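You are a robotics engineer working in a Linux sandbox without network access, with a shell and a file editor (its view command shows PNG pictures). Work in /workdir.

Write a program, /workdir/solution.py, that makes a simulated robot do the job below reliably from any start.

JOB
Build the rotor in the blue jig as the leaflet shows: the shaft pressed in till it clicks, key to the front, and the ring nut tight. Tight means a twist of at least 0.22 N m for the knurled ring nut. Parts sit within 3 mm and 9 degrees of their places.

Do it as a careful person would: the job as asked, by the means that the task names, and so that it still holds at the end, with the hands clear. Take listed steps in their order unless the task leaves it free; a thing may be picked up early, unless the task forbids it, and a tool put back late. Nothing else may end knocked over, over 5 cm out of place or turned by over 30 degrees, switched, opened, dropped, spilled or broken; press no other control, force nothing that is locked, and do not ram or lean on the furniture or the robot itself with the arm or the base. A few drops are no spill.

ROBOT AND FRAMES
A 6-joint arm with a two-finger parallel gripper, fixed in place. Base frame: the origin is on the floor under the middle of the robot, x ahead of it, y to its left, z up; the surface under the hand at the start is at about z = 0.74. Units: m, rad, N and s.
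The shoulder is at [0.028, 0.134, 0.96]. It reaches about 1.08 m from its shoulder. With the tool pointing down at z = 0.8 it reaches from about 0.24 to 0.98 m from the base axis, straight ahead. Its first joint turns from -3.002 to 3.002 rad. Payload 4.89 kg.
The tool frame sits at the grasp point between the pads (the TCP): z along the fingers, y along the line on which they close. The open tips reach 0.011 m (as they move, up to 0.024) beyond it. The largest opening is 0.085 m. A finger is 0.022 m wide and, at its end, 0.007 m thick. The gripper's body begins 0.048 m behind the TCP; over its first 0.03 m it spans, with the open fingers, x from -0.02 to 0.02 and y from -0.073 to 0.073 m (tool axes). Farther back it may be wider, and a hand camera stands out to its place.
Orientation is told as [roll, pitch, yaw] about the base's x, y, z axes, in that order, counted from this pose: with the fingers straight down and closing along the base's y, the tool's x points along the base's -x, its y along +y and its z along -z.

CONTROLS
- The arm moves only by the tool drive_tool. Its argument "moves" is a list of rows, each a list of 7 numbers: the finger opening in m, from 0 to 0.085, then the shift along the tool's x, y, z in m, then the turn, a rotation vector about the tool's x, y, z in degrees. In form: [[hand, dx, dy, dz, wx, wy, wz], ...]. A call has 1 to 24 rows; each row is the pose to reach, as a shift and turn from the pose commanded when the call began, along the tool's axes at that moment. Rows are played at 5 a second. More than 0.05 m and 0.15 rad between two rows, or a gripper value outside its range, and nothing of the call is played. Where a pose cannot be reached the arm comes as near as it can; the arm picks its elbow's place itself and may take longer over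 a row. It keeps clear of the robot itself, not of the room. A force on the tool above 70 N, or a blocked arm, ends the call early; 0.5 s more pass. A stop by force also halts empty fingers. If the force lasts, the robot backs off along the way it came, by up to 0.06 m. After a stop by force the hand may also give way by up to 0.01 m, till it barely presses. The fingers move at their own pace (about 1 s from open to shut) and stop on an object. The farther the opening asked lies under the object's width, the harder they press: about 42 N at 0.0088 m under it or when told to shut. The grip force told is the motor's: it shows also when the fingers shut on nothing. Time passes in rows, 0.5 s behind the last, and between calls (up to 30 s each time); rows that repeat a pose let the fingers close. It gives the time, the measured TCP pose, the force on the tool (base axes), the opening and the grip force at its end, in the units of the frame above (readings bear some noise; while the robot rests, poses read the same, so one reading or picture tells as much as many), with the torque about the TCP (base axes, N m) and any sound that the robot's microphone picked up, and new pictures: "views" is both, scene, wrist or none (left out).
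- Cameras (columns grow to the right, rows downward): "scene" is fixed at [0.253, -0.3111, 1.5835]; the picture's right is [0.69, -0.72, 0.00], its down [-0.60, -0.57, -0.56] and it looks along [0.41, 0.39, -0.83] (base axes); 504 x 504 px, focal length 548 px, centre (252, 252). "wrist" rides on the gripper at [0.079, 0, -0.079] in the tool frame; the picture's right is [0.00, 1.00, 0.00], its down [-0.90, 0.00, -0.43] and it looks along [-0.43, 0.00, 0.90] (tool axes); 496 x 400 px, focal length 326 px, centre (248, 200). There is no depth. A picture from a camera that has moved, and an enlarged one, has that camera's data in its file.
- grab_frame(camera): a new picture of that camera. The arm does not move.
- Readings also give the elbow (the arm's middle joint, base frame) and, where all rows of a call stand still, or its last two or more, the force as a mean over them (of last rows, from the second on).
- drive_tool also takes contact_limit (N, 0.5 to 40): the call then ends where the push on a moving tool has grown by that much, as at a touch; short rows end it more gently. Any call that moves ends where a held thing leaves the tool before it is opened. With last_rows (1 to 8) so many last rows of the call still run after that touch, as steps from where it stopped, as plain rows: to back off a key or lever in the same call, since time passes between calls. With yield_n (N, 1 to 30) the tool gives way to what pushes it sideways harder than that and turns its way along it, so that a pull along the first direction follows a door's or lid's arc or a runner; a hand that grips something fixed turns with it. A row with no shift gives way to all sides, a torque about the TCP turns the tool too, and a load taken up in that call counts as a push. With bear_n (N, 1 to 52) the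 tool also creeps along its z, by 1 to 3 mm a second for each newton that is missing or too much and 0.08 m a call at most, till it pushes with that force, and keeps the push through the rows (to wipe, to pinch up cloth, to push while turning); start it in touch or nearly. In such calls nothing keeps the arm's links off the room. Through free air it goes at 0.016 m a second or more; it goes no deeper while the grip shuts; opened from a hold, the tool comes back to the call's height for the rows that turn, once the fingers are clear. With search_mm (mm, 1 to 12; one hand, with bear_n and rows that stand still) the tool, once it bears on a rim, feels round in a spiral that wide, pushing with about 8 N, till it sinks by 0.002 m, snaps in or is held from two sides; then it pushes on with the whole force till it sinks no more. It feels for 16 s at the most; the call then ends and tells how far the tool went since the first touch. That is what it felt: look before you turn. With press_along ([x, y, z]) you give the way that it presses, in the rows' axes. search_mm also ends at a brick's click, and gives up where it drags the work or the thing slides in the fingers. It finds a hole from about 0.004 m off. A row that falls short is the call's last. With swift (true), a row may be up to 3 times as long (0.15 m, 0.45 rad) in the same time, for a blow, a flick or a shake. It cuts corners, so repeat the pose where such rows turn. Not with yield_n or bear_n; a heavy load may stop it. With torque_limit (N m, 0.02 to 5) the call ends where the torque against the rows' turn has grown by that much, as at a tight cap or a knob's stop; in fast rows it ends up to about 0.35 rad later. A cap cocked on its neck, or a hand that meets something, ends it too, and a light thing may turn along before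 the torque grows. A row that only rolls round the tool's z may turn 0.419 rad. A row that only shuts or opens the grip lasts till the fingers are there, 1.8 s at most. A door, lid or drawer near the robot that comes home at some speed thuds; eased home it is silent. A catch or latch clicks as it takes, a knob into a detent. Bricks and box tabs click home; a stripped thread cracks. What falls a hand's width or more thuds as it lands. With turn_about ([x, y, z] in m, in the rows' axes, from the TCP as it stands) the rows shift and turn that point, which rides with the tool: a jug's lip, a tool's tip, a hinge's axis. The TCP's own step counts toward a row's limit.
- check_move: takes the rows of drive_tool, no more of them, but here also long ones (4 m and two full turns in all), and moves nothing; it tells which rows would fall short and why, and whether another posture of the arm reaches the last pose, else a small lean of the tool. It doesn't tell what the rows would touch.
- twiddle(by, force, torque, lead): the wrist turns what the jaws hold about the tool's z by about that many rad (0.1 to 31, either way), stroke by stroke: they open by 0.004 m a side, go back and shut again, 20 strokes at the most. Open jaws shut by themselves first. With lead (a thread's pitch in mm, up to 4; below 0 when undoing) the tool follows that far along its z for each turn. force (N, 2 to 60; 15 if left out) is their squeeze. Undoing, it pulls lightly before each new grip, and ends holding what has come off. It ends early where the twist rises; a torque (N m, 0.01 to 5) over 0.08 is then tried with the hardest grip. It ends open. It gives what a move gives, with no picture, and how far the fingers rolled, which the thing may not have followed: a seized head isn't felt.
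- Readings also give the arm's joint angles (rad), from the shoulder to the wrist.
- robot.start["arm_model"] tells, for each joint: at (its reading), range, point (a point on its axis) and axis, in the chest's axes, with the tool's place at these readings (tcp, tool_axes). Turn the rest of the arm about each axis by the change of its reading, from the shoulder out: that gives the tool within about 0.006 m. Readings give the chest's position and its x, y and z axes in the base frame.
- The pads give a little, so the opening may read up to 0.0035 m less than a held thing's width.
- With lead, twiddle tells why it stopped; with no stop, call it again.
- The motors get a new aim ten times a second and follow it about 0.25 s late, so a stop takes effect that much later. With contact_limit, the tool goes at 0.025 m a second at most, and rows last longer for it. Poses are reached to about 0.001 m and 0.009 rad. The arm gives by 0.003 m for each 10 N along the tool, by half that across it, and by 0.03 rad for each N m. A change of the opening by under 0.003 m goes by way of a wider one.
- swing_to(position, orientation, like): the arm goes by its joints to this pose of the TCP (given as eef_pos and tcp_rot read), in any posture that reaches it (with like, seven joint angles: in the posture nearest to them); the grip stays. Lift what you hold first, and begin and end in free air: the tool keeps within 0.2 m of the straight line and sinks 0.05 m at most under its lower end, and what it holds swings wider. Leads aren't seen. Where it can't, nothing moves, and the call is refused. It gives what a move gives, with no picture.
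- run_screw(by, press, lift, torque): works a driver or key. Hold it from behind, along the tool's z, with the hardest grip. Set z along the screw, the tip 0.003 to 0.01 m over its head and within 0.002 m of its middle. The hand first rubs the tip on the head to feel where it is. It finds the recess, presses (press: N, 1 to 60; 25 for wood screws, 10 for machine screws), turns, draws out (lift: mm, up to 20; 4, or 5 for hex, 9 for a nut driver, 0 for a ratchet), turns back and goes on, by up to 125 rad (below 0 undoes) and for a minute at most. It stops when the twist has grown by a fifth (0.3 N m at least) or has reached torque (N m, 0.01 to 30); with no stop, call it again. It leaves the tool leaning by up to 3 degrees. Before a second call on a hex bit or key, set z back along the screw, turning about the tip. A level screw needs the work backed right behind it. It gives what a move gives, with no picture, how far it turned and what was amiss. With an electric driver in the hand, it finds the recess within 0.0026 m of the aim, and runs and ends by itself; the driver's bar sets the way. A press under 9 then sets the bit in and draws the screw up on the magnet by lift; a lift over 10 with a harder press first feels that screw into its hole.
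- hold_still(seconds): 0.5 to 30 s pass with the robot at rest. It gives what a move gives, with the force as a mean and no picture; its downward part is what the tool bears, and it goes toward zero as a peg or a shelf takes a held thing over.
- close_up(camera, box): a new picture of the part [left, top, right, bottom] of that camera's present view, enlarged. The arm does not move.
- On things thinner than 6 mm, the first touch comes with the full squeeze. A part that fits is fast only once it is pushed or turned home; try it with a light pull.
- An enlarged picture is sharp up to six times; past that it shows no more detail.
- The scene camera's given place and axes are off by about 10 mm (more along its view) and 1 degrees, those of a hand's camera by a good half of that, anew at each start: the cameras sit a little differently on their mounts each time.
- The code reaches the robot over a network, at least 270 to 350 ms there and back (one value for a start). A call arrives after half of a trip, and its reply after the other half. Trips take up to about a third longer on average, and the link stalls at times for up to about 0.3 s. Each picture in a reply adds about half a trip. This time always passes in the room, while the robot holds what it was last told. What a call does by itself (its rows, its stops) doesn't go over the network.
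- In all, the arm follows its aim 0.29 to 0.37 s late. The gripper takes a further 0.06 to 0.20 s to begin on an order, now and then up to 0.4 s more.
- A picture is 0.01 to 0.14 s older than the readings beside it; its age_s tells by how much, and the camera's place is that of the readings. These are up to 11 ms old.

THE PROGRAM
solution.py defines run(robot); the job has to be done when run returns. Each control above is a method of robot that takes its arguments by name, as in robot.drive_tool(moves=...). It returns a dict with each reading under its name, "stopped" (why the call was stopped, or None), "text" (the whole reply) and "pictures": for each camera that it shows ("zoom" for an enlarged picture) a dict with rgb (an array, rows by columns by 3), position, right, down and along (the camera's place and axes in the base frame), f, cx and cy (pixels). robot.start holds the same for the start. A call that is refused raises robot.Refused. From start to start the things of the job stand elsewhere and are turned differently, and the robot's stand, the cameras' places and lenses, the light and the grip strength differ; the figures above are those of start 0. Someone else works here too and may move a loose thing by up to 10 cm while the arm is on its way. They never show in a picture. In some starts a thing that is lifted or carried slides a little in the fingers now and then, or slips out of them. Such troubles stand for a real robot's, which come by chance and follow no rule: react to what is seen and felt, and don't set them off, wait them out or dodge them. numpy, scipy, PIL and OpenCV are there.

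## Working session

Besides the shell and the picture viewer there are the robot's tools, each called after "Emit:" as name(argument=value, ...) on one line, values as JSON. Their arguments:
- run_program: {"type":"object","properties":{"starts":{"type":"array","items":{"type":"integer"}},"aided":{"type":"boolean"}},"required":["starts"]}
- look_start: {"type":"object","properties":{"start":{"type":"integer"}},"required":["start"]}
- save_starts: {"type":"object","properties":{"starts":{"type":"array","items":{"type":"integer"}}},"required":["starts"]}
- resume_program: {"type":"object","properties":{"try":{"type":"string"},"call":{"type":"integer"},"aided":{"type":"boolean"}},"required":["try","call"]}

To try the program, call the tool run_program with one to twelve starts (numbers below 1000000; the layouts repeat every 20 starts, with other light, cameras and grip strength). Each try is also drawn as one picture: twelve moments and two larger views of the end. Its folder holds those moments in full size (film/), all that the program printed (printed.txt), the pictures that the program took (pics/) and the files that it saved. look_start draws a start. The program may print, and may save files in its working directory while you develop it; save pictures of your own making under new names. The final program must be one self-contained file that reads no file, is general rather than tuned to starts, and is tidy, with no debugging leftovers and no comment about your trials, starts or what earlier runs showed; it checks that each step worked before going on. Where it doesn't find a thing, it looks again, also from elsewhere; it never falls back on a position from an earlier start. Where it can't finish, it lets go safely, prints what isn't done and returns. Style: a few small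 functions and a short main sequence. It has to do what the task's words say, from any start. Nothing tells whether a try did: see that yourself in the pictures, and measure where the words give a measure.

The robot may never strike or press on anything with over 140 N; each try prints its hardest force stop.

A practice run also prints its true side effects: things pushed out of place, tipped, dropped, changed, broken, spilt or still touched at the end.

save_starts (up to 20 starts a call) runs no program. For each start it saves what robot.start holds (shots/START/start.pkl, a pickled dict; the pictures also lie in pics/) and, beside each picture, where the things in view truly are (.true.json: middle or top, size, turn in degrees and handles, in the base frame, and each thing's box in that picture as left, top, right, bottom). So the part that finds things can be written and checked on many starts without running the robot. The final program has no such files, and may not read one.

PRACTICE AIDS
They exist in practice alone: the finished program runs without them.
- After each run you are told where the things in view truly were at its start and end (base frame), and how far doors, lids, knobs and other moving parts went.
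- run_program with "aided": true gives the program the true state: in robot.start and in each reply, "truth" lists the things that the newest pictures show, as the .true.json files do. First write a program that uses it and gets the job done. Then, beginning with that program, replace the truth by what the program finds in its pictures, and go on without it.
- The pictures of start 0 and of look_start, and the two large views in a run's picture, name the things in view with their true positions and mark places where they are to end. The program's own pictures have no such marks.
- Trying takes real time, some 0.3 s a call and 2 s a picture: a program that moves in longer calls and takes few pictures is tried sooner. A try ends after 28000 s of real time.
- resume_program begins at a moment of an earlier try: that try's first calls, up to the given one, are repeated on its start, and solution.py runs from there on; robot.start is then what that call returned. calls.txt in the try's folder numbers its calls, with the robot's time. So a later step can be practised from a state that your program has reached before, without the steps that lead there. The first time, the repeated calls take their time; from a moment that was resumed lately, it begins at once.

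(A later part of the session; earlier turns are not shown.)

```bash
cd /workdir; for f in harness/nut.py harness/nut4.py; do echo "## $f"; cat $f; done; ls runs | head -60 | tr '\n' ' '; grep -n "twiddle" runs/031_start67/calls.txt | cut -c1-150; tail -2 runs/031_start67/calls.txt | cut -c1-150
```

```text
## harness/nut.py


def tighten(cell):
    arm, robot = cell.arm, cell.arm.robot
    def nut(r):
        T = r.get("truth") or []
        T = T.get("things", []) if isinstance(T, dict) else T
        return [t for t in T if "nut" in t["name"]]
    def go(opening, deg, n=1, **kw):
        r = robot.drive_tool(moves=[[opening, 0, 0, 0, 0, 0, deg * (k + 1) / n] for k in range(n)] + [[opening, 0, 0, 0, 0, 0, deg]] * 3, views="wrist", **kw)
        t = nut(r); arm.read(r)
        log(f"NUT t {r['t']} yaw {np.degrees(r['tcp_rot'][2]):.1f} Mz {r['moment'][2]} F {r['force']} w {1000*r['grip_width']:.1f} g {r['grasp_force']} nut", t and (t[0]["yaw"], t[0]["centre"][2]), r["stopped"] or "")
        return r
    low = at(*cell.middle, cell.jig[2, 3] + cell.stack + 0.0055 + tip_depth(NUT.width))
    arm.taken_at = None
    log("NUT", nut(go(0, 0)))
    def tw(**kw):
        arm.read(robot.twiddle(**kw)); s = arm.stopped
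        log("NUT twiddle", kw, s, arm.reply["fingers rolled"], arm.reply["strokes"])
        arm.move(low, opening=NUT.width + 0.016, rest=1)
        arm.trim(low, (0, 0, 0))
        go(0.05, 0)
        return s
    for _ in range(5):
        if tw(by=31, force=15, torque=0.06, lead=THREAD_PITCH):
            break
    go(0, 0)
    for k in range(22):
        go(0, 1.5)
    for k in range(3):
        tw(by=2, force=60, torque=0.4, lead=0.1)
    go(0, 0)
    for k in range(16):
        go(0, -1.5)
    raise Unfinished("test over")


def run(robot):
    cell = Cell(robot)
    calibrate(cell); fit_shaft(cell)
    try:
        for part in RING, PACK, PACK, RING, NUT:
            stack(cell, part)
    except Unfinished as e:
        print(e)
    withdraw(cell.arm)
## harness/nut4.py


def run(robot):
    cell = Cell(robot)
    calibrate(cell); fit_shaft(cell)
    try:
        for part in RING, PACK, PACK, RING, NUT:
            stack(cell, part)
    except Unfinished as e:
        print(e)
    arm = cell.arm
    # find the seat again: undo with the tips on top, then creep up to it
    def nut(r): return [t["yaw"] for t in r["truth"] if "nut" in t["name"]] if isinstance(r["truth"], list) else [t["yaw"] for t in r["truth"]["things"] if "nut" in t["name"]]
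    low = at(*cell.middle, cell.jig[2, 3] + cell.stack - 0.013 + 0.0055 + tip_depth(NUT.width), yaw=-80 * DEG)
    arm.travel(low, TRAVEL, 0.05); arm.trim(low, (0, 0, 0)); arm.grip(0)
    log("SEAT end", nut(robot.grab_frame(camera="wrist")))
    for k in range(12):
        arm.move(low, opening=0.05, rest=1); arm.grip(0)
        y0 = nut(robot.grab_frame(camera="wrist"))[0]
        r = robot.drive_tool(moves=[[0, 0, 0, 0, 0, 0, -22 * k] for k in range(1, 8)], views="wrist"); arm.read(r)
        arm.grip(0.05)
        if abs(wrap((nut(r)[0] - y0) * DEG)) > 60 * DEG: break
    arm.grip(0)
    y1 = nut(robot.grab_frame(camera="wrist"))[0]
    for k in range(60):
        r = robot.drive_tool(moves=[[0, 0, 0, 0, 0, 0, 4]] * 2, views="wrist" if k > 12 else "none"); arm.read(r)
        if k > 12:
            log("SEAT", r["moment"][2], nut(r))
            if r["moment"][2] > 0.14: break
    withdraw(cell.arm)
002_start0 003_start0 004_start0 005_start0 006_start0 007_start0 008_start1 008_start2 008_start3 008_start4 009_start5 009_start6 009_start7 009_start8 010_start5 010_start6 010_start7 010_start8 011_start10 011_start11 011_start12 011_start13 011_start14 011_start15 011_start16 011_start9 012_start10 012_start11 012_start12 012_start13 012_start14 012_start9 013_start17 013_start18 013_start19 013_start21 013_start22 013_start23 014_start22 015_start19 016_start17 016_start18 016_start19 016_start22 017_start19 018_start19 019_start17 019_start19 019_start3 019_start9 020_start10 020_start17 020_start19 020_start21 020_start9 021_start24 021_start25 021_start26 021_start27 021_start28 199:199 462.7 s twiddle
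209:209 529.6 s twiddle
217:217 591.4 s twiddle
284 737.1 s drive_tool
285 739.7 s drive_tool
```

```bash
cd /workdir && ls && wc -l src/*.py && cat src/g_job.py
```

```text
__pycache__
base.py
build.sh
caught_rows.pkl
dev.py
harness
ins.py
lg.sh
log.txt
mont.py
pics
runs
shots
solution.py
src
src_v1
src_v2
src_v3
src_v3b
src_v4a
src_v4b
src_v5
src_v6
src_v7
src_v8
start0
sumlog.sh
t1.py
t2.py
t20.py
t21.py
t22.py
t23.py
t24.py
t25.py
t26.py
t27.py
t28.py
t29.py
t3.py
t30.py
t31.py
t32.py
t4.py
t40.py
t41.py
t42.py
t43.py
t44.py
t45.py
t46.py
t47.py
t48.py
t49.py
t5.py
t50.py
t51.py
t52.py
t53.py
t54.py
t55.py
t56.py
t57.py
t58.py
t59.py
t60.py
t61.py
t62.py
t63.py
t64.py
t65.py
t66.py
t67.py
t70.py
t71.py
t72.py
t73.py
t74.py
t75.py
t76.py
t77.py
t78.py
t79.py
t80.py
t81.py
t82.py
t83.py
t84.py
t85.py
t86.py
t90.py
t91.py
t92.py
v
vis.py
  356 src/a_core.py
   85 src/b_survey.py
  128 src/c_arm.py
  104 src/d_cell.py
   96 src/e_hold.py
  185 src/f_find.py
  273 src/g_job.py
   43 src/z_dbg.py
 1270 total


# ---------------------------------------------------------------- picking and carrying

def grip_pose(cell, part, pose, seat):
    """How to take the part so that the hand has room and the wrist can turn it onto its seat."""
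    yaw, base = coords(pose)[5], from_above(part, at(*pose[:3, 3]))
    if part is SHAFT:
        return base @ at(yaw=np.clip(wrap(yaw + np.pi), -105 * DEG, 105 * DEG))
    if part is MAGNET:
        at_seat = wrap(coords(seat)[5], np.pi)
        return base @ at(yaw=at_seat + wrap(yaw - at_seat, np.pi))
    turn, obstacles = wrap(coords(seat)[5] - yaw, part.period), cell.obstacles()
    choices = [a for a in np.arange(-115, 116, 5) * DEG if abs(wrap(a + turn)) < 116 * DEG]
    return base @ at(yaw=max(choices, key=lambda a: clearance(base @ at(yaw=a), part.width + PLAY, obstacles)
                             - 0.001 * (a ** 2 + wrap(a + turn) ** 2)))


def pick(cell, part, pose, seat):
    """Take the part; its pose in the hand, or None if it was not there to be taken."""
    arm = cell.arm
    model, proof = (MAGNET_IN_TRAY, 0.65) if part is MAGNET else (part, 0.5)
    hand = grip_pose(cell, part, pose, seat)
    log(f"grip {fmt(hand)} clearance {clearance(hand, part.width + PLAY, cell.obstacles()):.3f}")  # dbg
    arm.travel(at(z=part.grip + 0.012) @ hand, TRAVEL, part.width + PLAY)
    view = arm.look_at(part, pose)
    now, share = locate([view], model, [pose], 0.0015, LYING)
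    log_fit(view, model, now, share, "near " + part.name)  # dbg
    reached = share > proof and arm.shift(*arm.miss(now @ inv(pose) @ hand), step=0.005, contact_limit=8)
    if not (reached and arm.take(part.width)):
        cell.missed_grips.append(hand)
        return None
    held = inv(arm.pose) @ now
    held[1, 3] = 0
    return held


def in_hand(arm, part, held):
    """The part's present pose in the hand, or None if it has shifted too far to be fitted."""
    view = arm.look_at(part, arm.pose @ held)
    model, span, spread = (MAGNET_IN_HAND, 0, SAGGING) if part is MAGNET else (part, 0.004, FREE)
    pad = at(z=part.grip / 2 - tip_depth(part.width))
    slides = [at(z=-drop * MM) @ pad @ at(pitch=tilt * DEG) @ inv(pad)
              for drop in range(-2, 13, 2) for tilt in range(-16, 17, 2)]
    for guesses in [view.hand @ held], [view.hand @ slide @ held for slide in slides]:
        pose, share = locate([view], model, guesses, span, spread)
        log_fit(view, model, pose, share, f"held {part.name} {fmt(inv(view.hand) @ pose)} was {fmt(held)}")  # dbg
        if share > 0.75:
            break
    return inv(view.hand) @ pose if share > 0.6 else None


# ---------------------------------------------------------------- feeding a part onto its seat

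def over(cell, part, seat):
    """The part's pose over its seat, clear of the shaft."""
    return raised(seat, cell.jig[2, 3] + (0 if part is SHAFT else SHAFT_RISE) + part.height + 0.006)


def clicked(arm, part=SHAFT):
    return part is SHAFT and bool(re.search("snap|click", arm.heard))


def feed(cell, part, seat, held, search):
    """Lower the held part as far toward its seat as the hand can go; False if it is caught on the way."""
    arm, mouth = cell.arm, over(cell, part, seat)
    if part is MAGNET:
        mouth, seat = at(z=MAGNET.height + 0.005) @ seat, at(z=MAGNET.grip + 0.006) @ seat
    arm.move(over(cell, part, seat) @ inv(held), mouth @ inv(held))
    arm.trim(mouth @ inv(held), (held @ (0, 0, -part.height, 1))[:3])
    log("at mouth", arm.miss(mouth @ inv(held), (held @ (0, 0, -part.height, 1))[:3]) * 1000)  # dbg
    floor = max((seat @ inv(held))[2, 3], cell.jig[2, 3] + SHAFT_RISE - PALM + 0.005)
    slack = {SHAFT.name: 0.008, NUT.name: 0.016}.get(part.name, 0.003)
    arm.heard = ""
    arm.shift(z=floor - 0.002 - arm.pose[2, 3], step=0.003, contact_limit=10)
    log(f"short by {1000*(arm.pose[2,3]-floor):.1f}", arm.miss(mouth @ inv(held), (held @ (0, 0, -part.height, 1))[:3]) * 1000)  # dbg
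    if search and arm.pose[2, 3] - floor > slack and not clicked(arm, part):
        arm.shift(rest=2, bear_n=12, search_mm=4)
        log(f"searched, short by {1000*(arm.pose[2,3]-floor):.1f}", arm.reply["text"])  # dbg
    return arm.pose[2, 3] - floor < slack or clicked(arm, part)


def press_home(cell):
    """Push the shaft harder by steps; True once its click was heard."""
    for _ in range(3):
        if not clicked(cell.arm):
            cell.arm.shift(z=-0.008, step=0.002, contact_limit=14)
    return clicked(cell.arm)


def wring(arm, hand, **guard):
    """One brisk stroke on the nut with the hardest grip; True if it stops by torque or ends on a firm twist."""
    arm.move(hand, rest=1)
    arm.trim(hand, (0, 0, 0))
    arm.grip(0)
    arm.read(arm.robot.drive_tool(moves=[[0, 0, 0, 0, 0, 0, 22 * k] for k in range(1, 9)], **guard))
    resisted = "torque" in arm.stopped or arm.reply["moment"][2] > FIRM
    log("wring", guard, resisted, arm.reply["moment"][2])  # dbg
    arm.let_go()
    return resisted


def tighten(cell):
    """Run the nut down till it resists the twist asked for, then work it firm.

    A stop by torque lets the wrist spring back and ease the nut, so the last strokes run to their end.
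    """
    arm = cell.arm
    hand = at(*cell.middle, cell.jig[2, 3] + cell.stack + 0.0055 + tip_depth(NUT.width), yaw=88 * DEG)
    for _ in range(ATTEMPTS):
        arm.read(arm.robot.twiddle(by=11, force=15, torque=TIGHT, lead=THREAD_PITCH))
        arm.let_go()
        if all(wring(arm, hand, torque_limit=TIGHT) for _ in range(2)):
            for _ in range(6):
                if wring(arm, hand):
                    break
            return True
        arm.move(hand, rest=1)
    raise Unfinished("the ring nut did not come tight")


def bring(cell, part, pose, seat):
    """Pick the part up, feed it onto its seat, make it fast and let go; False if that did not come about."""
    arm = cell.arm
    held = pick(cell, part, pose, seat)
    if held is None:
        return False
    seat = turned_toward(part, seat, held)
    height = (over(cell, part, seat) @ inv(held))[2, 3]
    arm.travel(over(cell, part, seat) @ inv(held), height + 0.01)
    for attempt in range(3):
        held = in_hand(arm, part, held)
        if held is None:
            break
        make_fast = {SHAFT.name: press_home, NUT.name: tighten}.get(part.name, lambda cell: True)
        if feed(cell, part, seat, held, search=attempt > 0) and make_fast(cell):
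            arm.let_go()
            return True
        arm.move(raised(arm.pose, height), step=0.005, contact_limit=20)
    set_down(arm, arm.taken_at)
    return False


# ---------------------------------------------------------------- the steps and their checks

def attempt(cell, part, pose, seat):
    """One go at fitting a part, or at laying a cocked one back on the table; it ends with the hand over the seat."""
    done = False
    with suppress(Slipped):
        if pose is not None and lean(pose) > 5 * DEG:
            relocate(cell, part, pose, free_spot(cell))
        else:
            done = bring(cell, part, find(cell, part) if pose is None else pose, seat)
    cell.arm.travel(at(*seat[:2, 3], TRAVEL), TRAVEL)
    return done


def onto_axis(view, pose, seat):
    """A pose close to the seat's axis, moved onto it along the line of sight, where a fit is least sure."""
    ray, offset = pose[:3, 3] - view.eye, (seat - pose)[:2, 3]
    return at(*ray * (offset @ ray[:2]) / (ray[:2] @ ray[:2])) @ pose if norm(offset) < 0.002 else pose


def caught(view, model, seat, room):
    """The best fit of a part that hangs up to room above its seat, turned or tilted; and its share."""
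    tilts = np.arange(-18, 19, 6) * DEG
    poses = turned(model, seat) + [seat @ at(roll=roll, pitch=pitch) for roll, pitch in product(tilts, tilts)]
    pose, _ = match([view], model, [at(z=z) @ pose for z in np.arange(0, room, 0.003) for pose in poses], 0.003)
    pose, _ = locate([view], model, turned(model, pose), MM, FREE)
    return locate([view], model, turned(model, pose), MM, FREE)


def on_jig(cell, part, seat):
    """The part's pose on its seat or caught above it, or None if it is not on the jig."""
    model = part if part is SHAFT else only(part, beside_shaft)
    view = cell.arm.look_at(part, at(z=0.01) @ seat, 0.012)
    pose, share = locate([view], model, [seat], MM, LEVEL)
    log_fit(view, model, pose, share, f"seated {part.name} " + fmt(inv(seat) @ pose))  # dbg
    if share < 0.6:
        room = max((over(cell, part, seat) - seat)[2, 3] - 0.02, 0.021)
        pose, share = caught(view, model, seat, room)
        log_fit(view, model, pose, share, f"seated {part.name} " + fmt(inv(seat) @ pose))  # dbg
    return onto_axis(view, pose, seat) if share >= 0.6 and pose[2, 3] > seat[2, 3] - 0.003 else None


def fit(cell, part, height):
    """Fit a part with its top at that height over the jig; its pose there."""
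    seat, pose = cell.jig @ at(z=height), None
    for _ in range(ATTEMPTS):
        done = attempt(cell, part, pose, seat)
        pose = on_jig(cell, part, seat)
        if pose is None:
            cell.survey()
        elif pose[2, 3] - seat[2, 3] < 0.003 and lean(pose) < 5 * DEG and (done or part is not SHAFT):
            return pose
        elif done and part in (SHAFT, NUT):
            break
    raise Unfinished(f"the {part.name} does not sit in its place")


def fit_shaft(cell):
    fit(cell, SHAFT, SHAFT_RISE)
    cell.stack = COLLAR


def stack(cell, part):
    cell.top = fit(cell, part, cell.stack + part.height)
    cell.stack += part.height


def in_slot(cell, slot):
    """Whether the slot's rim lies open to view, and whether a magnet's end shows in it between two dark gaps."""
    view = cell.arm.look_at(SLOT_RIM, slot)
    rim, share = locate([view], SLOT_RIM, [slot], MM, LYING)
    across = np.array([[rim @ (x * MM, y * MM, -MM, 1) for x in np.linspace(-2.6, 2.6, 27)] for y in range(-6, 7, 2)])
    level = view.sample(view.project(across[..., :3])).mean(2) + 3
    ridge = level[:, 11:16].mean(1) / np.maximum(level[:, :7].min(1), level[:, -7:].min(1))
    log_fit(view, SLOT_RIM, rim, share, f"slot ridge {np.sort(ridge)[1]:.1f} rim " + fmt(inv(slot) @ rim))  # dbg
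    return share > 0.8, np.sort(ridge)[1] > 2


def push_flush(cell, slot):
    """Push a magnet that stands proud down into its slot with the shut finger tips."""
    arm = cell.arm
    hand = at(*slot[:2, 3], slot[2, 3] + tip_depth(0), yaw=wrap(coords(slot)[5], np.pi))
    arm.travel(at(z=MAGNET.height) @ hand, TRAVEL, 0)
    arm.move(hand, step=0.003, contact_limit=10)


def fit_magnet(cell, slot):
    slot = at(*cell.middle, cell.jig[2, 3] + cell.stack, yaw=coords(cell.top)[5]) @ slot
    for _ in range(ATTEMPTS):
        done = attempt(cell, MAGNET, None, at(z=-MM) @ slot)
        flush, filled = in_slot(cell, slot)
        if not flush:
            with suppress(Slipped):
                if done or find_loose(cell, MAGNET, slot[:2, 3]) is None:
                    push_flush(cell, slot)
            cell.arm.travel(at(*slot[:2, 3], TRAVEL), TRAVEL, MAGNET.width + PLAY)
            flush, filled = in_slot(cell, slot)
        if flush and (done or filled):
            return
        if done:
            break
        cell.survey()
    raise Unfinished("a magnet does not sit in its slot")


def withdraw(arm):
    """Set down whatever is still held and take the open hand well clear."""
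    with suppress(Slipped, arm.robot.Refused):
        if arm.taken_at is not None:
            set_down(arm, arm.taken_at)
    arm.taken_at = None
    arm.grip(arm.width + PLAY)
    arm.travel(raised(arm.pose, TRAVEL + 0.1), TRAVEL + 0.1, OPEN)


def run(robot):
    cell = Cell(robot)
    steps = [("find the jig", calibrate), ("shaft", fit_shaft), ("lower end ring", stack, RING),
             ("lower pack", stack, PACK), ("upper pack", stack, PACK),
             *[(f"magnet {k + 1}", fit_magnet, slot) for k, slot in enumerate(SLOTS)],
             ("upper end ring", stack, RING), ("ring nut", stack, NUT), ("ball bearing", stack, BEARING)]
    try:
        while steps:
            _, step, *arguments = steps[0]
            step(cell, *arguments)
            steps.pop(0)
        print("The rotor is built.")
    except (Unfinished, Slipped, robot.Refused) as problem:
        print(f"Stopped: {problem}. Not done: {', '.join(step[0] for step in steps)}.")
    withdraw(cell.arm)
```

```bash
cd /workdir && cat src/a_core.py src/c_arm.py
```

```text
"""Build the rotor in the blue jig: shaft, end ring, two packs, four magnets, end ring, nut, bearing.

Every part is found with the hand camera by fitting its edges, measured again in the fingers,
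lowered under a force limit, and checked in a picture before the next one is fetched.
Poses are 4 x 4 matrices in the base frame. A part's own frame sits in the middle of its top face,
x toward its key; the hand's frame sits at the TCP, z up along the fingers, x away from the camera.
"""
import re
from collections import namedtuple
from contextlib import suppress
from copy import copy
from itertools import product

import cv2
import numpy as np
from numpy.linalg import inv, norm
from scipy.ndimage import gaussian_filter1d, label
from scipy.spatial import cKDTree
from scipy.spatial.transform import Rotation

MM = 0.001
DEG = np.pi / 180
ROUND = 1e-9
TABLE = 0.74
OPEN, PLAY = 0.085, 0.012
TIGHT, FIRM = 0.23, 0.35
THREAD_PITCH = 1.75
ATTEMPTS = 10
TOOL_AXES = np.diag([-1.0, 1.0, -1.0])


class Unfinished(Exception):
    """A step that could not be done."""


class Slipped(Exception):
    """The held part has left the fingers, which are open again."""


# ---------------------------------------------------------------- geometry

def at(x=0.0, y=0.0, z=0.0, roll=0.0, pitch=0.0, yaw=0.0):
    pose = np.eye(4)
    pose[:3, :3] = Rotation.from_euler("xyz", [roll, pitch, yaw]).as_matrix()
    pose[:3, 3] = x, y, z
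    return pose


def coords(pose):
    return np.r_[pose[:3, 3], Rotation.from_matrix(pose[:3, :3]).as_euler("xyz")]


def wrap(angle, period=2 * np.pi):
    return (angle + period / 2) % period - period / 2


def lean(pose):
    return np.arccos(np.clip(pose[2, 2], -1, 1))


def put(pose, edges):
    """Edges are rows of a point and its tangent; this moves them by a pose."""
    return np.hstack([edges[:, :3] @ pose[:3, :3].T + pose[:3, 3], edges[:, 3:] @ pose[:3, :3].T])


def line(a, b, n):
    a, b = np.array(a) * MM, np.array(b) * MM
    points = a + (b - a) * np.linspace(0.1, 0.9, n)[:, None]
    return np.hstack([points, np.tile((b - a) / norm(b - a), (n, 1))])


def chain(corners, n):
    return np.vstack([line(a, b, n) for a, b in zip(corners, corners[1:])])


def rectangle(x0, x1, half, z, n):
    return chain([(x0, -half, z), (x1, -half, z), (x1, half, z), (x0, half, z), (x0, -half, z)], n)


def circle(radius, z, n, start=0, end=360):
    t = (start + (np.arange(n) + 0.5) / n * (end - start)) * DEG
    return np.c_[radius * MM * np.cos(t), radius * MM * np.sin(t), z * MM + 0 * t, -np.sin(t), np.cos(t), 0 * t]


def fixed(*edges):
    """A model is a function from the eye, a point in its own frame, to the edges that show from there."""
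    return lambda eye: np.vstack(edges)


def hull(corners):
    """The model of a convex body: its outline."""
    def outline(eye):
        sight = eye / MM - corners.mean(0)
        seen = Rotation.align_vectors([[0, 0, 1]], [sight])[0].apply(corners - eye / MM)
        seen = np.float32(seen[:, :2] / seen[:, 2:] * norm(sight))
        ring = cv2.convexHull(seen, returnPoints=False).ravel()
        return np.vstack([line(corners[a], corners[b], int(norm(seen[a] - seen[b])))
                          for a, b in zip(ring, np.roll(ring, 1))])
    return outline


def lathed(*edges):
    """The model of a round body: edges whose x is turned toward the eye."""
    return lambda eye: put(at(yaw=np.arctan2(eye[1], eye[0])), np.vstack(edges))


# ---------------------------------------------------------------- the parts (edge models in mm)

KEYED_DISC = np.vstack([circle(28.25, 0, 40), circle(7.15, 0, 22, 30, 330),
                        chain([(6.5, -2.95, 0), (9.72, -2.95, 0), (9.72, 2.95, 0), (6.5, 2.95, 0)], 5)])
SLOT_EDGES = rectangle(-2.84, 2.84, 9.32, 0, 4)
SLOTS = [at(yaw=a * DEG) @ at(0.02096) for a in (-135, 135, -45, 45)]
JIG_EDGES = np.vstack(
    [put(at(z=-0.0276), rectangle(26, 42, 30, 0, 10)), circle(22, 0, 36), circle(7.2, 0, 16, 52, 308),
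     line((4.7, -5.4, 0), (4.7, 5.4, 0), 6)]
    + [put(at(x, y), circle(2.2, -25, 8)) for x in (-0.032, 0.032) for y in (-0.052, 0.052)])
JIG_HEIGHT, STAND_HEIGHT, TRAY_FLOOR = 0.038, 0.0265, 0.004
COLLAR, SHAFT_RISE = 0.006, 0.0911
MAGNET_BLOCK = hull(np.array([(i * (2.5 - inset), j * (9 - inset), z) for i in (-1, 1) for j in (-1, 1)
                              for inset, z in ((1, 0), (0, -2), (0, -33), (1, -35))]))


def flanks(radius, top, bottom, n):
    return np.vstack([line((0, y, top), (0, y, bottom), n) for y in (-radius, radius)])


SHAFT_ROUNDS = np.vstack([flanks(7, -40, -72, 8), flanks(5, -5, -22, 3), circle(3.6, 0, 16),
                          circle(12, -85.1, 22, -110, 110), circle(12, -91.1, 16, -80, 80)])
SHAFT_SIDE = lathed(flanks(7, -36, -85, 20), flanks(5, -3, -22, 8), flanks(7, -93, -110, 7), circle(3.6, 0, 5, -60, 60),
                    *[circle(r, z, 8, -70, 70) for r, z in ((12, -85.1), (12, -91.1), (6.5, -111))])


def shaft_edges(eye):
    """The model of the upright shaft; its key shows from the front only."""
    side = np.arctan2(eye[1], eye[0])
    key = [line((9.25, -2.65, -85.1), (9.25, 2.65, -85.1), 5)]
    for s in (-1, 1):
        x = 6.5 if s * side > 17 * DEG else 9.25
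        key.append(line((x, s * 2.65, -87), (x, s * 2.65, -40), 16))
    return np.vstack([put(at(yaw=side), SHAFT_ROUNDS)] + key * bool(abs(side) < 90 * DEG))


def plain(rgb):
    return rgb


def brightened(rgb):
    return 16 * np.sqrt(rgb)


def dimmed(rgb):
    return np.minimum(rgb, np.median(rgb, axis=(0, 1)))


def redness(rgb):
    return np.maximum(rgb[..., [0] * 3] - rgb[..., [1] * 3] + 100, 0)


# grip: how far the finger tips go below its top; period: the turn after which it fits again;
# frame: depth of the middle and radius of a close picture; slop: how far its real edges stray from the model;
# tipped: the turn that sets it upright if it lies otherwise
Part = namedtuple("Part", "name length width height grip period frame edges tone slop tipped",
                  defaults=(plain, 0.2 * MM, 90 * DEG))
JIG = Part("jig", 0.09, 0.13, JIG_HEIGHT, 0, 2 * np.pi, (0.015, 0.07), fixed(JIG_EDGES), slop=0)
SHAFT = Part("shaft", 0.010, 0.010, 0.111, 0.022, 2 * np.pi, (0.04, 0.042), shaft_edges)
RING = Part("end ring", 0.058, 0.058, 0.008, 0.0068, 2 * np.pi, (0, 0.034), fixed(KEYED_DISC))
PACK = Part("lamination pack", 0.058, 0.058, 0.018, 0.013, 2 * np.pi, (0, 0.034),
            fixed(KEYED_DISC, *[put(slot, SLOT_EDGES) for slot in SLOTS]))
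MAGNET = Part("magnet", 0.005, 0.018, 0.035, 0.014, np.pi, (0.015, 0.021), MAGNET_BLOCK, brightened, 0.25 * MM)
NUT = Part("ring nut", 0.034, 0.034, 0.013, 0.0115, ROUND, (0.005, 0.023),
           lathed(circle(6.6, 0, 24), circle(9.1, 0, 12, -80, 80), circle(16.6, -2, 47),
                  circle(16.6, -13, 17, -60, 60)), brightened, 0.4 * MM)
BEARING = Part("ball bearing", 0.026, 0.026, 0.008, 0.0068, ROUND, (0, 0.018),
               fixed(circle(11.1, 0, 40), circle(7.2, 0, 30)), redness)


def laid(part, length, width, height, period, edges, own):
    """The part as it lies after a fall, x toward the end that belongs on top; own is the frame of the edges."""
    return Part(part.name, length, width, height, min(height - MM, height / 2 + 0.006), period, part.frame,
                lambda eye: put(own, edges((inv(own) @ np.r_[eye, 1])[:3])), tipped=lean(own))


def on_rim(part, thickness):
    faces = np.vstack([circle(part.width / 2 / MM - 0.4, z / MM, 20) for z in (0, -thickness)])[:, :3] / MM
    return laid(part, thickness, part.width, part.width, np.pi, hull(faces),
                at(thickness / 2, 0, -part.width / 2, pitch=90 * DEG))


FLIPPED_NUT = NUT._replace(edges=lathed(circle(6.1, 0, 24), circle(16.6, 0, 47), circle(16.6, -11, 17, -60, 60)))
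# a fallen shaft rests on its collar and either its tip or its key
LYING_SHAFTS = [laid(SHAFT, 0.111, 0.015, height, 2 * np.pi, SHAFT_SIDE, at(z=-0.007, pitch=pitch * DEG) @ at(z=0.0555))
                for height, pitch in ((0.016, 95), (0.0172, 93))]
POSTURES = {
    SHAFT.name: [*LYING_SHAFTS, SHAFT],
    MAGNET.name: [laid(MAGNET, 0.035, 0.018, 0.005, np.pi, MAGNET_BLOCK, at(0.0175, 0, -0.0025, pitch=90 * DEG)),
                  laid(MAGNET, 0.035, 0.005, 0.018, np.pi, MAGNET_BLOCK, at(0.0175, 0, -0.009, 90 * DEG, 0, 90 * DEG)),
                  MAGNET],
    NUT.name: [NUT, FLIPPED_NUT, on_rim(NUT, 0.011)],
    **{part.name: [part, on_rim(part, part.height)] for part in (RING, PACK, BEARING)}}


def only(part, shows):
    """The part with just the edges for which shows(points, eye) holds."""
    return part._replace(edges=lambda eye: (edges := part.edges(eye))[shows(edges[:, :3], eye)])


def beside_shaft(points, eye):
    toward = eye[:2] / norm(eye[:2])
    return (points[:, :2] @ toward > 0) | (abs(points[:, :2] @ (toward[::-1] * (1, -1))) > 0.007)


MAGNET_IN_TRAY = only(MAGNET, lambda points, eye: points[:, 2] > -0.013)
MAGNET_IN_HAND = only(MAGNET, lambda points, eye: (points[:, 2] < -0.023)
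                      | (points[:, 2] > -0.003) & (abs(points[:, 1]) < 0.0075))
SLOT_RIM = MAGNET._replace(edges=fixed(rectangle(-2.84, 2.84, 9.32, 0, 8)), tone=plain, frame=(0, 0.015))


# ---------------------------------------------------------------- pictures and edge fitting

class View:
    """A picture with its camera; mount corrects the camera's given place and axes."""

    def __init__(self, picture, mount=np.zeros(6)):
        self.rgb = np.asarray(picture["rgb"], np.float32)
        self.f = picture["f"]
        self.centre = np.array([picture["cx"], picture["cy"]]) - 0.5
        u, _, vt = np.linalg.svd(np.array([picture["right"], picture["down"], picture["along"]]).T)
        self.given = at(*picture["position"])
        self.given[:3, :3] = u @ vt
        self.mounted(mount)

    def mounted(self, mount):
        pose = self.given @ at(*mount)
        self.eye, self.axes = pose[:3, 3], pose[:3, :3]
        return self

    def toned(self, tone):
        view = copy(self)
        view.rgb = tone(self.rgb)
        return view

    def eye_in(self, pose):
        return (self.eye - pose[:3, 3]) @ pose[:3, :3]

    def pixels(self, length, pose):
        """How many pixels, one at least, that length spans at the pose."""
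        return max(1, round(length * self.f / norm(self.eye - pose[:3, 3])))

    def project(self, points):
        q = (np.asarray(points) - self.eye) @ self.axes
        return q[..., :2] / np.maximum(q[..., 2:], 1e-3) * self.f + self.centre

    def on_level(self, points, z):
        """Where the rays through these points meet the height z."""
        ray = points - self.eye
        return (self.eye + ray * (z - self.eye[2]) / ray[..., 2:])[..., :2]

    def sample(self, pixels, border=cv2.BORDER_REPLICATE):
        pixels = pixels.astype(np.float32)
        return cv2.remap(self.rgb, pixels[..., 0], pixels[..., 1], cv2.INTER_LINEAR, borderMode=border)

    def plan(self, middle, cells, cell, border=cv2.BORDER_REPLICATE):
        """The picture as seen from straight above: columns along x, rows along y."""
        x, y = np.meshgrid(*[np.arange(-cells, cells + 1) * cell] * 2)
        return self.sample(self.project(np.dstack([x, y, 0 * x]) + middle), border)


def edge_scores(view, part, guesses, n, cell):
    """For each guess, how well the part's edges lie on the picture's when it is shifted by up to n cells."""
    middle = guesses[0][:3, 3]
    outlines = []
    for guess in guesses:
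        edges = put(guess, part.edges(view.eye_in(guess)))
        points = view.on_level(edges[:, :3], middle[2])
        along = view.on_level(edges[:, :3] + 1e-4 * edges[:, 3:], middle[2]) - points
        bins = np.round(np.arctan2(along[:, 1], along[:, 0]) / (np.pi / 8)).astype(int) % 8
        outlines.append((np.round((points - middle[:2]) / cell).astype(int), bins))
    cells = n + max(abs(points).max() for points, _ in outlines) + 1
    plan = cv2.GaussianBlur(np.log(view.toned(part.tone).plan(middle, cells, cell) + 20), (0, 0), 1.0)
    gx, gy = cv2.Sobel(plan, -1, 1, 0) / 8, cv2.Sobel(plan, -1, 0, 1) / 8
    across = np.array([norm(np.cos(a) * gy - np.sin(a) * gx, axis=2) for a in np.arange(8) * np.pi / 8])
    strength = across ** 3 / (across.max(0) ** 2 + 1e-9) / (across.max(0) + 0.04)
    for points, bins in outlines:
        yield sum(strength[k, j - n:j + n + 1, i - n:i + n + 1] for (i, j), k in zip(points + cells, bins)) / len(bins)


def match(views, part, guesses, span, cell=0.4 * MM):
    """The guess, shifted level by up to span, that agrees best with the pictures; and its score."""
    n = int(span / cell)
    scores = map(sum, zip(*[edge_scores(view, part, guesses, n, cell) for view in views]))
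    score, guess = max(zip(scores, guesses), key=lambda pair: pair[0].max())
    j, i = np.unravel_index(score.argmax(), score.shape)
    return at((i - n) * cell, (j - n) * cell) @ guess, score[j, i]


def trace(view, edges, reach):
    """For each model point, the strongest picture edge within reach pixels: place, normal, found."""
    pixels = view.project(edges[:, :3])
    along = view.project(edges[:, :3] + 1e-4 * edges[:, 3:]) - pixels
    along /= norm(along, axis=1)[:, None] + 1e-12
    normal = along[:, ::-1] * [1, -1]
    steps = np.arange(-reach - 2, reach + 2.1, 0.5)
    ray = pixels[:, None] + steps[:, None] * normal[:, None]
    profile = np.mean([view.sample(ray + k * along[:, None]) for k in (-1.5, 0, 1.5)], axis=0)
    slope = 2 * norm(gaussian_filter1d(profile, 1.5, axis=1, order=1), axis=2)
    peaks = np.where(slope[:, 4:-4] >= np.maximum(slope[:, 3:-5], slope[:, 5:-3]), slope[:, 4:-4], 0)
    peak = peaks.argmax(1) + 4
    a, b, c = (slope[np.arange(len(edges)), peak + k] for k in (-1, 0, 1))
    inside = ((ray > 0) & (ray < np.array(view.rgb.shape[1::-1]) - 1)).all((1, 2))
    offset = steps[peak] + 0.25 * (a - c) / np.minimum(a - 2 * b + c, -1e-6)
    return pixels + normal * offset[:, None], normal, inside & (peaks.max(1) > 2.5)


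def misfit(scene, x, traces):
    return np.concatenate([((view.project(edges[:, :3]) - place) * normal).sum(1)[found]
                           for (view, edges), (place, normal, found) in zip(scene(x), traces)])


def solve(scene, x, spread, traces, tolerance):
    """One robust Gauss-Newton step for the parameters x of scene(x), a list of (view, edges)."""
    r = misfit(scene, x, traces)
    jacobian = np.array([(misfit(scene, x + 1e-3 * d, traces) - r) * 1e3 for d in np.diag(spread)]).T
    step = np.zeros(len(x))
    for k in range(8):
        weight = 1 / (1 + ((r + jacobian @ step) / (tolerance / (1.5 + k) + 0.2)) ** 2)
        step = -np.linalg.solve(jacobian.T * weight @ jacobian + np.eye(len(x)),
                                jacobian.T @ (weight * r) + x / spread)
    return x + step * spread


FIXED = 1e-6
LYING = np.array([5 * MM, 5 * MM, FIXED, FIXED, FIXED, 5 * DEG])
LEVEL = np.array([5 * MM, 5 * MM, 5 * MM, FIXED, FIXED, 5 * DEG])
FREE = np.array([5 * MM, 5 * MM, 5 * MM, 5 * DEG, 5 * DEG, 5 * DEG])
SAGGING = np.array([FIXED, 5 * MM, 5 * MM, FIXED, 5 * DEG, FIXED])


def locate(views, part, guesses, span, spread):
    """The pose of a part in the pictures, and the share of its edges that they bear out.

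    spread says how far it may shift and turn from the best guess, in level axes with y to the picture's right.
    """
    rough, _ = match(views, part, guesses, span)
    models = [(view.toned(part.tone), part.edges(view.eye_in(rough))) for view in views]
    axes = at(*rough[:3, 3], yaw=np.arctan2(-views[0].axes[0, 0], views[0].axes[1, 0]))
    slop = max(1, part.slop * views[0].f / norm(views[0].eye - rough[:3, 3]))

    def scene(x):
        return [(view, put(axes @ at(*x) @ inv(axes) @ rough, edges)) for view, edges in models]

    x = np.zeros(6)
    for reach in np.round(np.array([6, 4, 3, 2]) * slop):
        traces = [trace(view, edges, reach) for view, edges in scene(x)]
        x = solve(scene, x, spread, traces, reach)
    share = np.sum(abs(misfit(scene, x, traces)) < slop) / sum(len(edges) for _, edges in models)
    return axes @ at(*x) @ inv(axes) @ rough, share


# ---------------------------------------------------------------- the arm

def tip_depth(opening):
    """How far the finger tips reach beyond the TCP at an opening."""
    return 0.057 * np.sqrt(1 - (opening / 0.114 - 0.103) ** 2) - 0.0328


def raised(pose, height):
    return at(z=max(height - pose[2, 3], 0)) @ pose


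class Arm:
    """Drives the hand to absolute poses and takes pictures with the calibrated hand camera."""

    def __init__(self, robot):
        self.robot = robot
        self.opening = OPEN
        self.mount = np.zeros(6)
        self.bias = np.zeros(3)
        self.heard = ""
        self.taken_at, self.taken_width = None, OPEN
        self.read(robot.start)
        self.camera = inv(self.pose) @ View(robot.start["pictures"]["wrist"]).given

    def read(self, reply):
        self.reply = reply
        self.pose = at(*(reply["eef_pos"] + self.bias), *reply["tcp_rot"])
        self.width = reply["grip_width"]
        self.stopped = reply["stopped"] or ""
        self.heard += str(reply.get("heard", ""))
        log_reply(self)  # dbg

    def path(self, goals, step):
        """Poses in small steps through the goals; the yaw goes the way that unwinds the wrist."""
        joints, start, poses = self.reply["joint angles"], coords(self.pose), []
        start[5] = joints[0] - joints[-1] + wrap(start[5] - joints[0] + joints[-1])
        for goal in map(coords, goals):
            n = int(max(norm((goal - start)[:3]), norm((goal - start)[3:]) / 2.7) / step) + 1
            poses += [at(*c) for c in np.linspace(start, goal, n + 1)[not poses:]]
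            start = goal
        return poses

    def move(self, *goals, opening=None, step=0.045, rest=0, **guard):
        """Go straight from goal to goal; False if the move was stopped or fell short."""
        self.opening = self.opening if opening is None else float(np.clip(opening, 0, OPEN))
        start, poses = self.pose, self.path(goals, step) + [goals[-1]] * rest
        for leg in np.array_split(poses, (len(poses) + 23) // 24):
            rows = [TOOL_AXES @ np.c_[m[:3, 3], Rotation.from_matrix(m[:3, :3]).as_rotvec(degrees=True)]
                    for m in inv(start) @ leg]
            self.read(self.robot.drive_tool(moves=[[self.opening, *row.T.ravel().tolist()] for row in rows], **guard))
            start = leg[-1]
            dropped = "left the tool" in self.stopped
            if self.taken_at is not None and (dropped or abs(self.width - self.taken_width) > 0.006):
                self.let_go()
                log("SLIPPED")  # dbg
                raise Slipped
            if dropped:
                return self.move(*goals, step=step, rest=rest, **guard)
            if self.stopped or norm((self.pose - start)[:3, 3]) > 0.02:
                return False
        return True

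    def shift(self, x=0.0, y=0.0, z=0.0, yaw=0.0, **options):
        return self.move(at(x, y, z) @ self.pose @ at(yaw=yaw), **options)

    def grip(self, opening):
        self.shift(opening=opening, rest=1)

    def take(self, width):
        """Shut the fingers; if they do not stop at that width, open them again and return False."""
        self.taken_width = width
        self.grip(0)
        if abs(self.width - width) > 0.004:
            self.let_go()
            return False
        self.taken_at = self.pose
        return True

    def let_go(self):
        self.taken_at = None
        self.grip(self.taken_width + PLAY)

    def miss(self, goal, point=(0, 0, 0)):
        """The shift and turn that bring a point of the hand's frame to where goal has it."""
        return np.r_[((goal - self.pose) @ np.r_[point, 1])[:3], wrap(coords(goal)[5] - coords(self.pose)[5])]

    def trim(self, goal, point):
        """Make up for the arm's small errors at that point."""
        for _ in range(4):
            x, y, _, yaw = self.miss(goal, point)
            if np.hypot(x, y) < 0.45 * MM and abs(yaw) < 0.7 * DEG:
                return
            self.shift(0.7 * x, 0.7 * y, yaw=yaw * (abs(yaw) > 0.5 * DEG))

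    def travel(self, goal, height, opening=None):
        """Go to goal by way of a level at least at that height."""
        if self.pose[2, 3] < height - 0.02 and opening not in (None, self.opening):
            self.move(raised(self.pose, height))
        return self.move(raised(self.pose, height), raised(goal, height), goal, opening=opening)

    def look(self, point=None, radius=None):
        """A picture from the hand camera, enlarged to that radius round point if one is given."""
        if point is None:
            reply = self.robot.grab_frame(camera="wrist")
        else:
            whole = self.robot.start["pictures"]["wrist"]
            size = np.array(whole["rgb"].shape[1::-1])
            q = inv(self.pose @ self.camera @ at(*self.mount)) @ np.r_[point, 1]
            half = size / 2 * np.clip(whole["f"] * radius / q[2] / (size[1] / 2), 1 / 6, 0.95)
            middle = np.clip(q[:2] / q[2] * whole["f"] + (whole["cx"], whole["cy"]), half, size - half)
            box = np.r_[middle - half, middle + half].round().astype(int).tolist()
            reply = self.robot.close_up(camera="wrist", box=box)
        view = View(reply["pictures"]["wrist" if point is None else "zoom"], self.mount)
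        view.hand = view.given @ inv(self.camera)
        log_view(self, view, reply)  # dbg
        return view

    def look_at(self, part, pose, margin=0.003):
        depth, radius = part.frame
        return self.look((pose @ (0, 0, -depth, 1))[:3], radius + margin)

    def facing(self, point, distance, yaw=0.0, pitch=0.0, aside=(0, 0)):
        """The hand's pose from which the camera sees point at that distance, aside of the picture's middle."""
        turn = at(pitch=pitch, yaw=yaw)
        seen = turn @ self.camera @ np.r_[distance * np.r_[aside, 1], 1]
        return at(*(point - seen[:3])) @ turn
```

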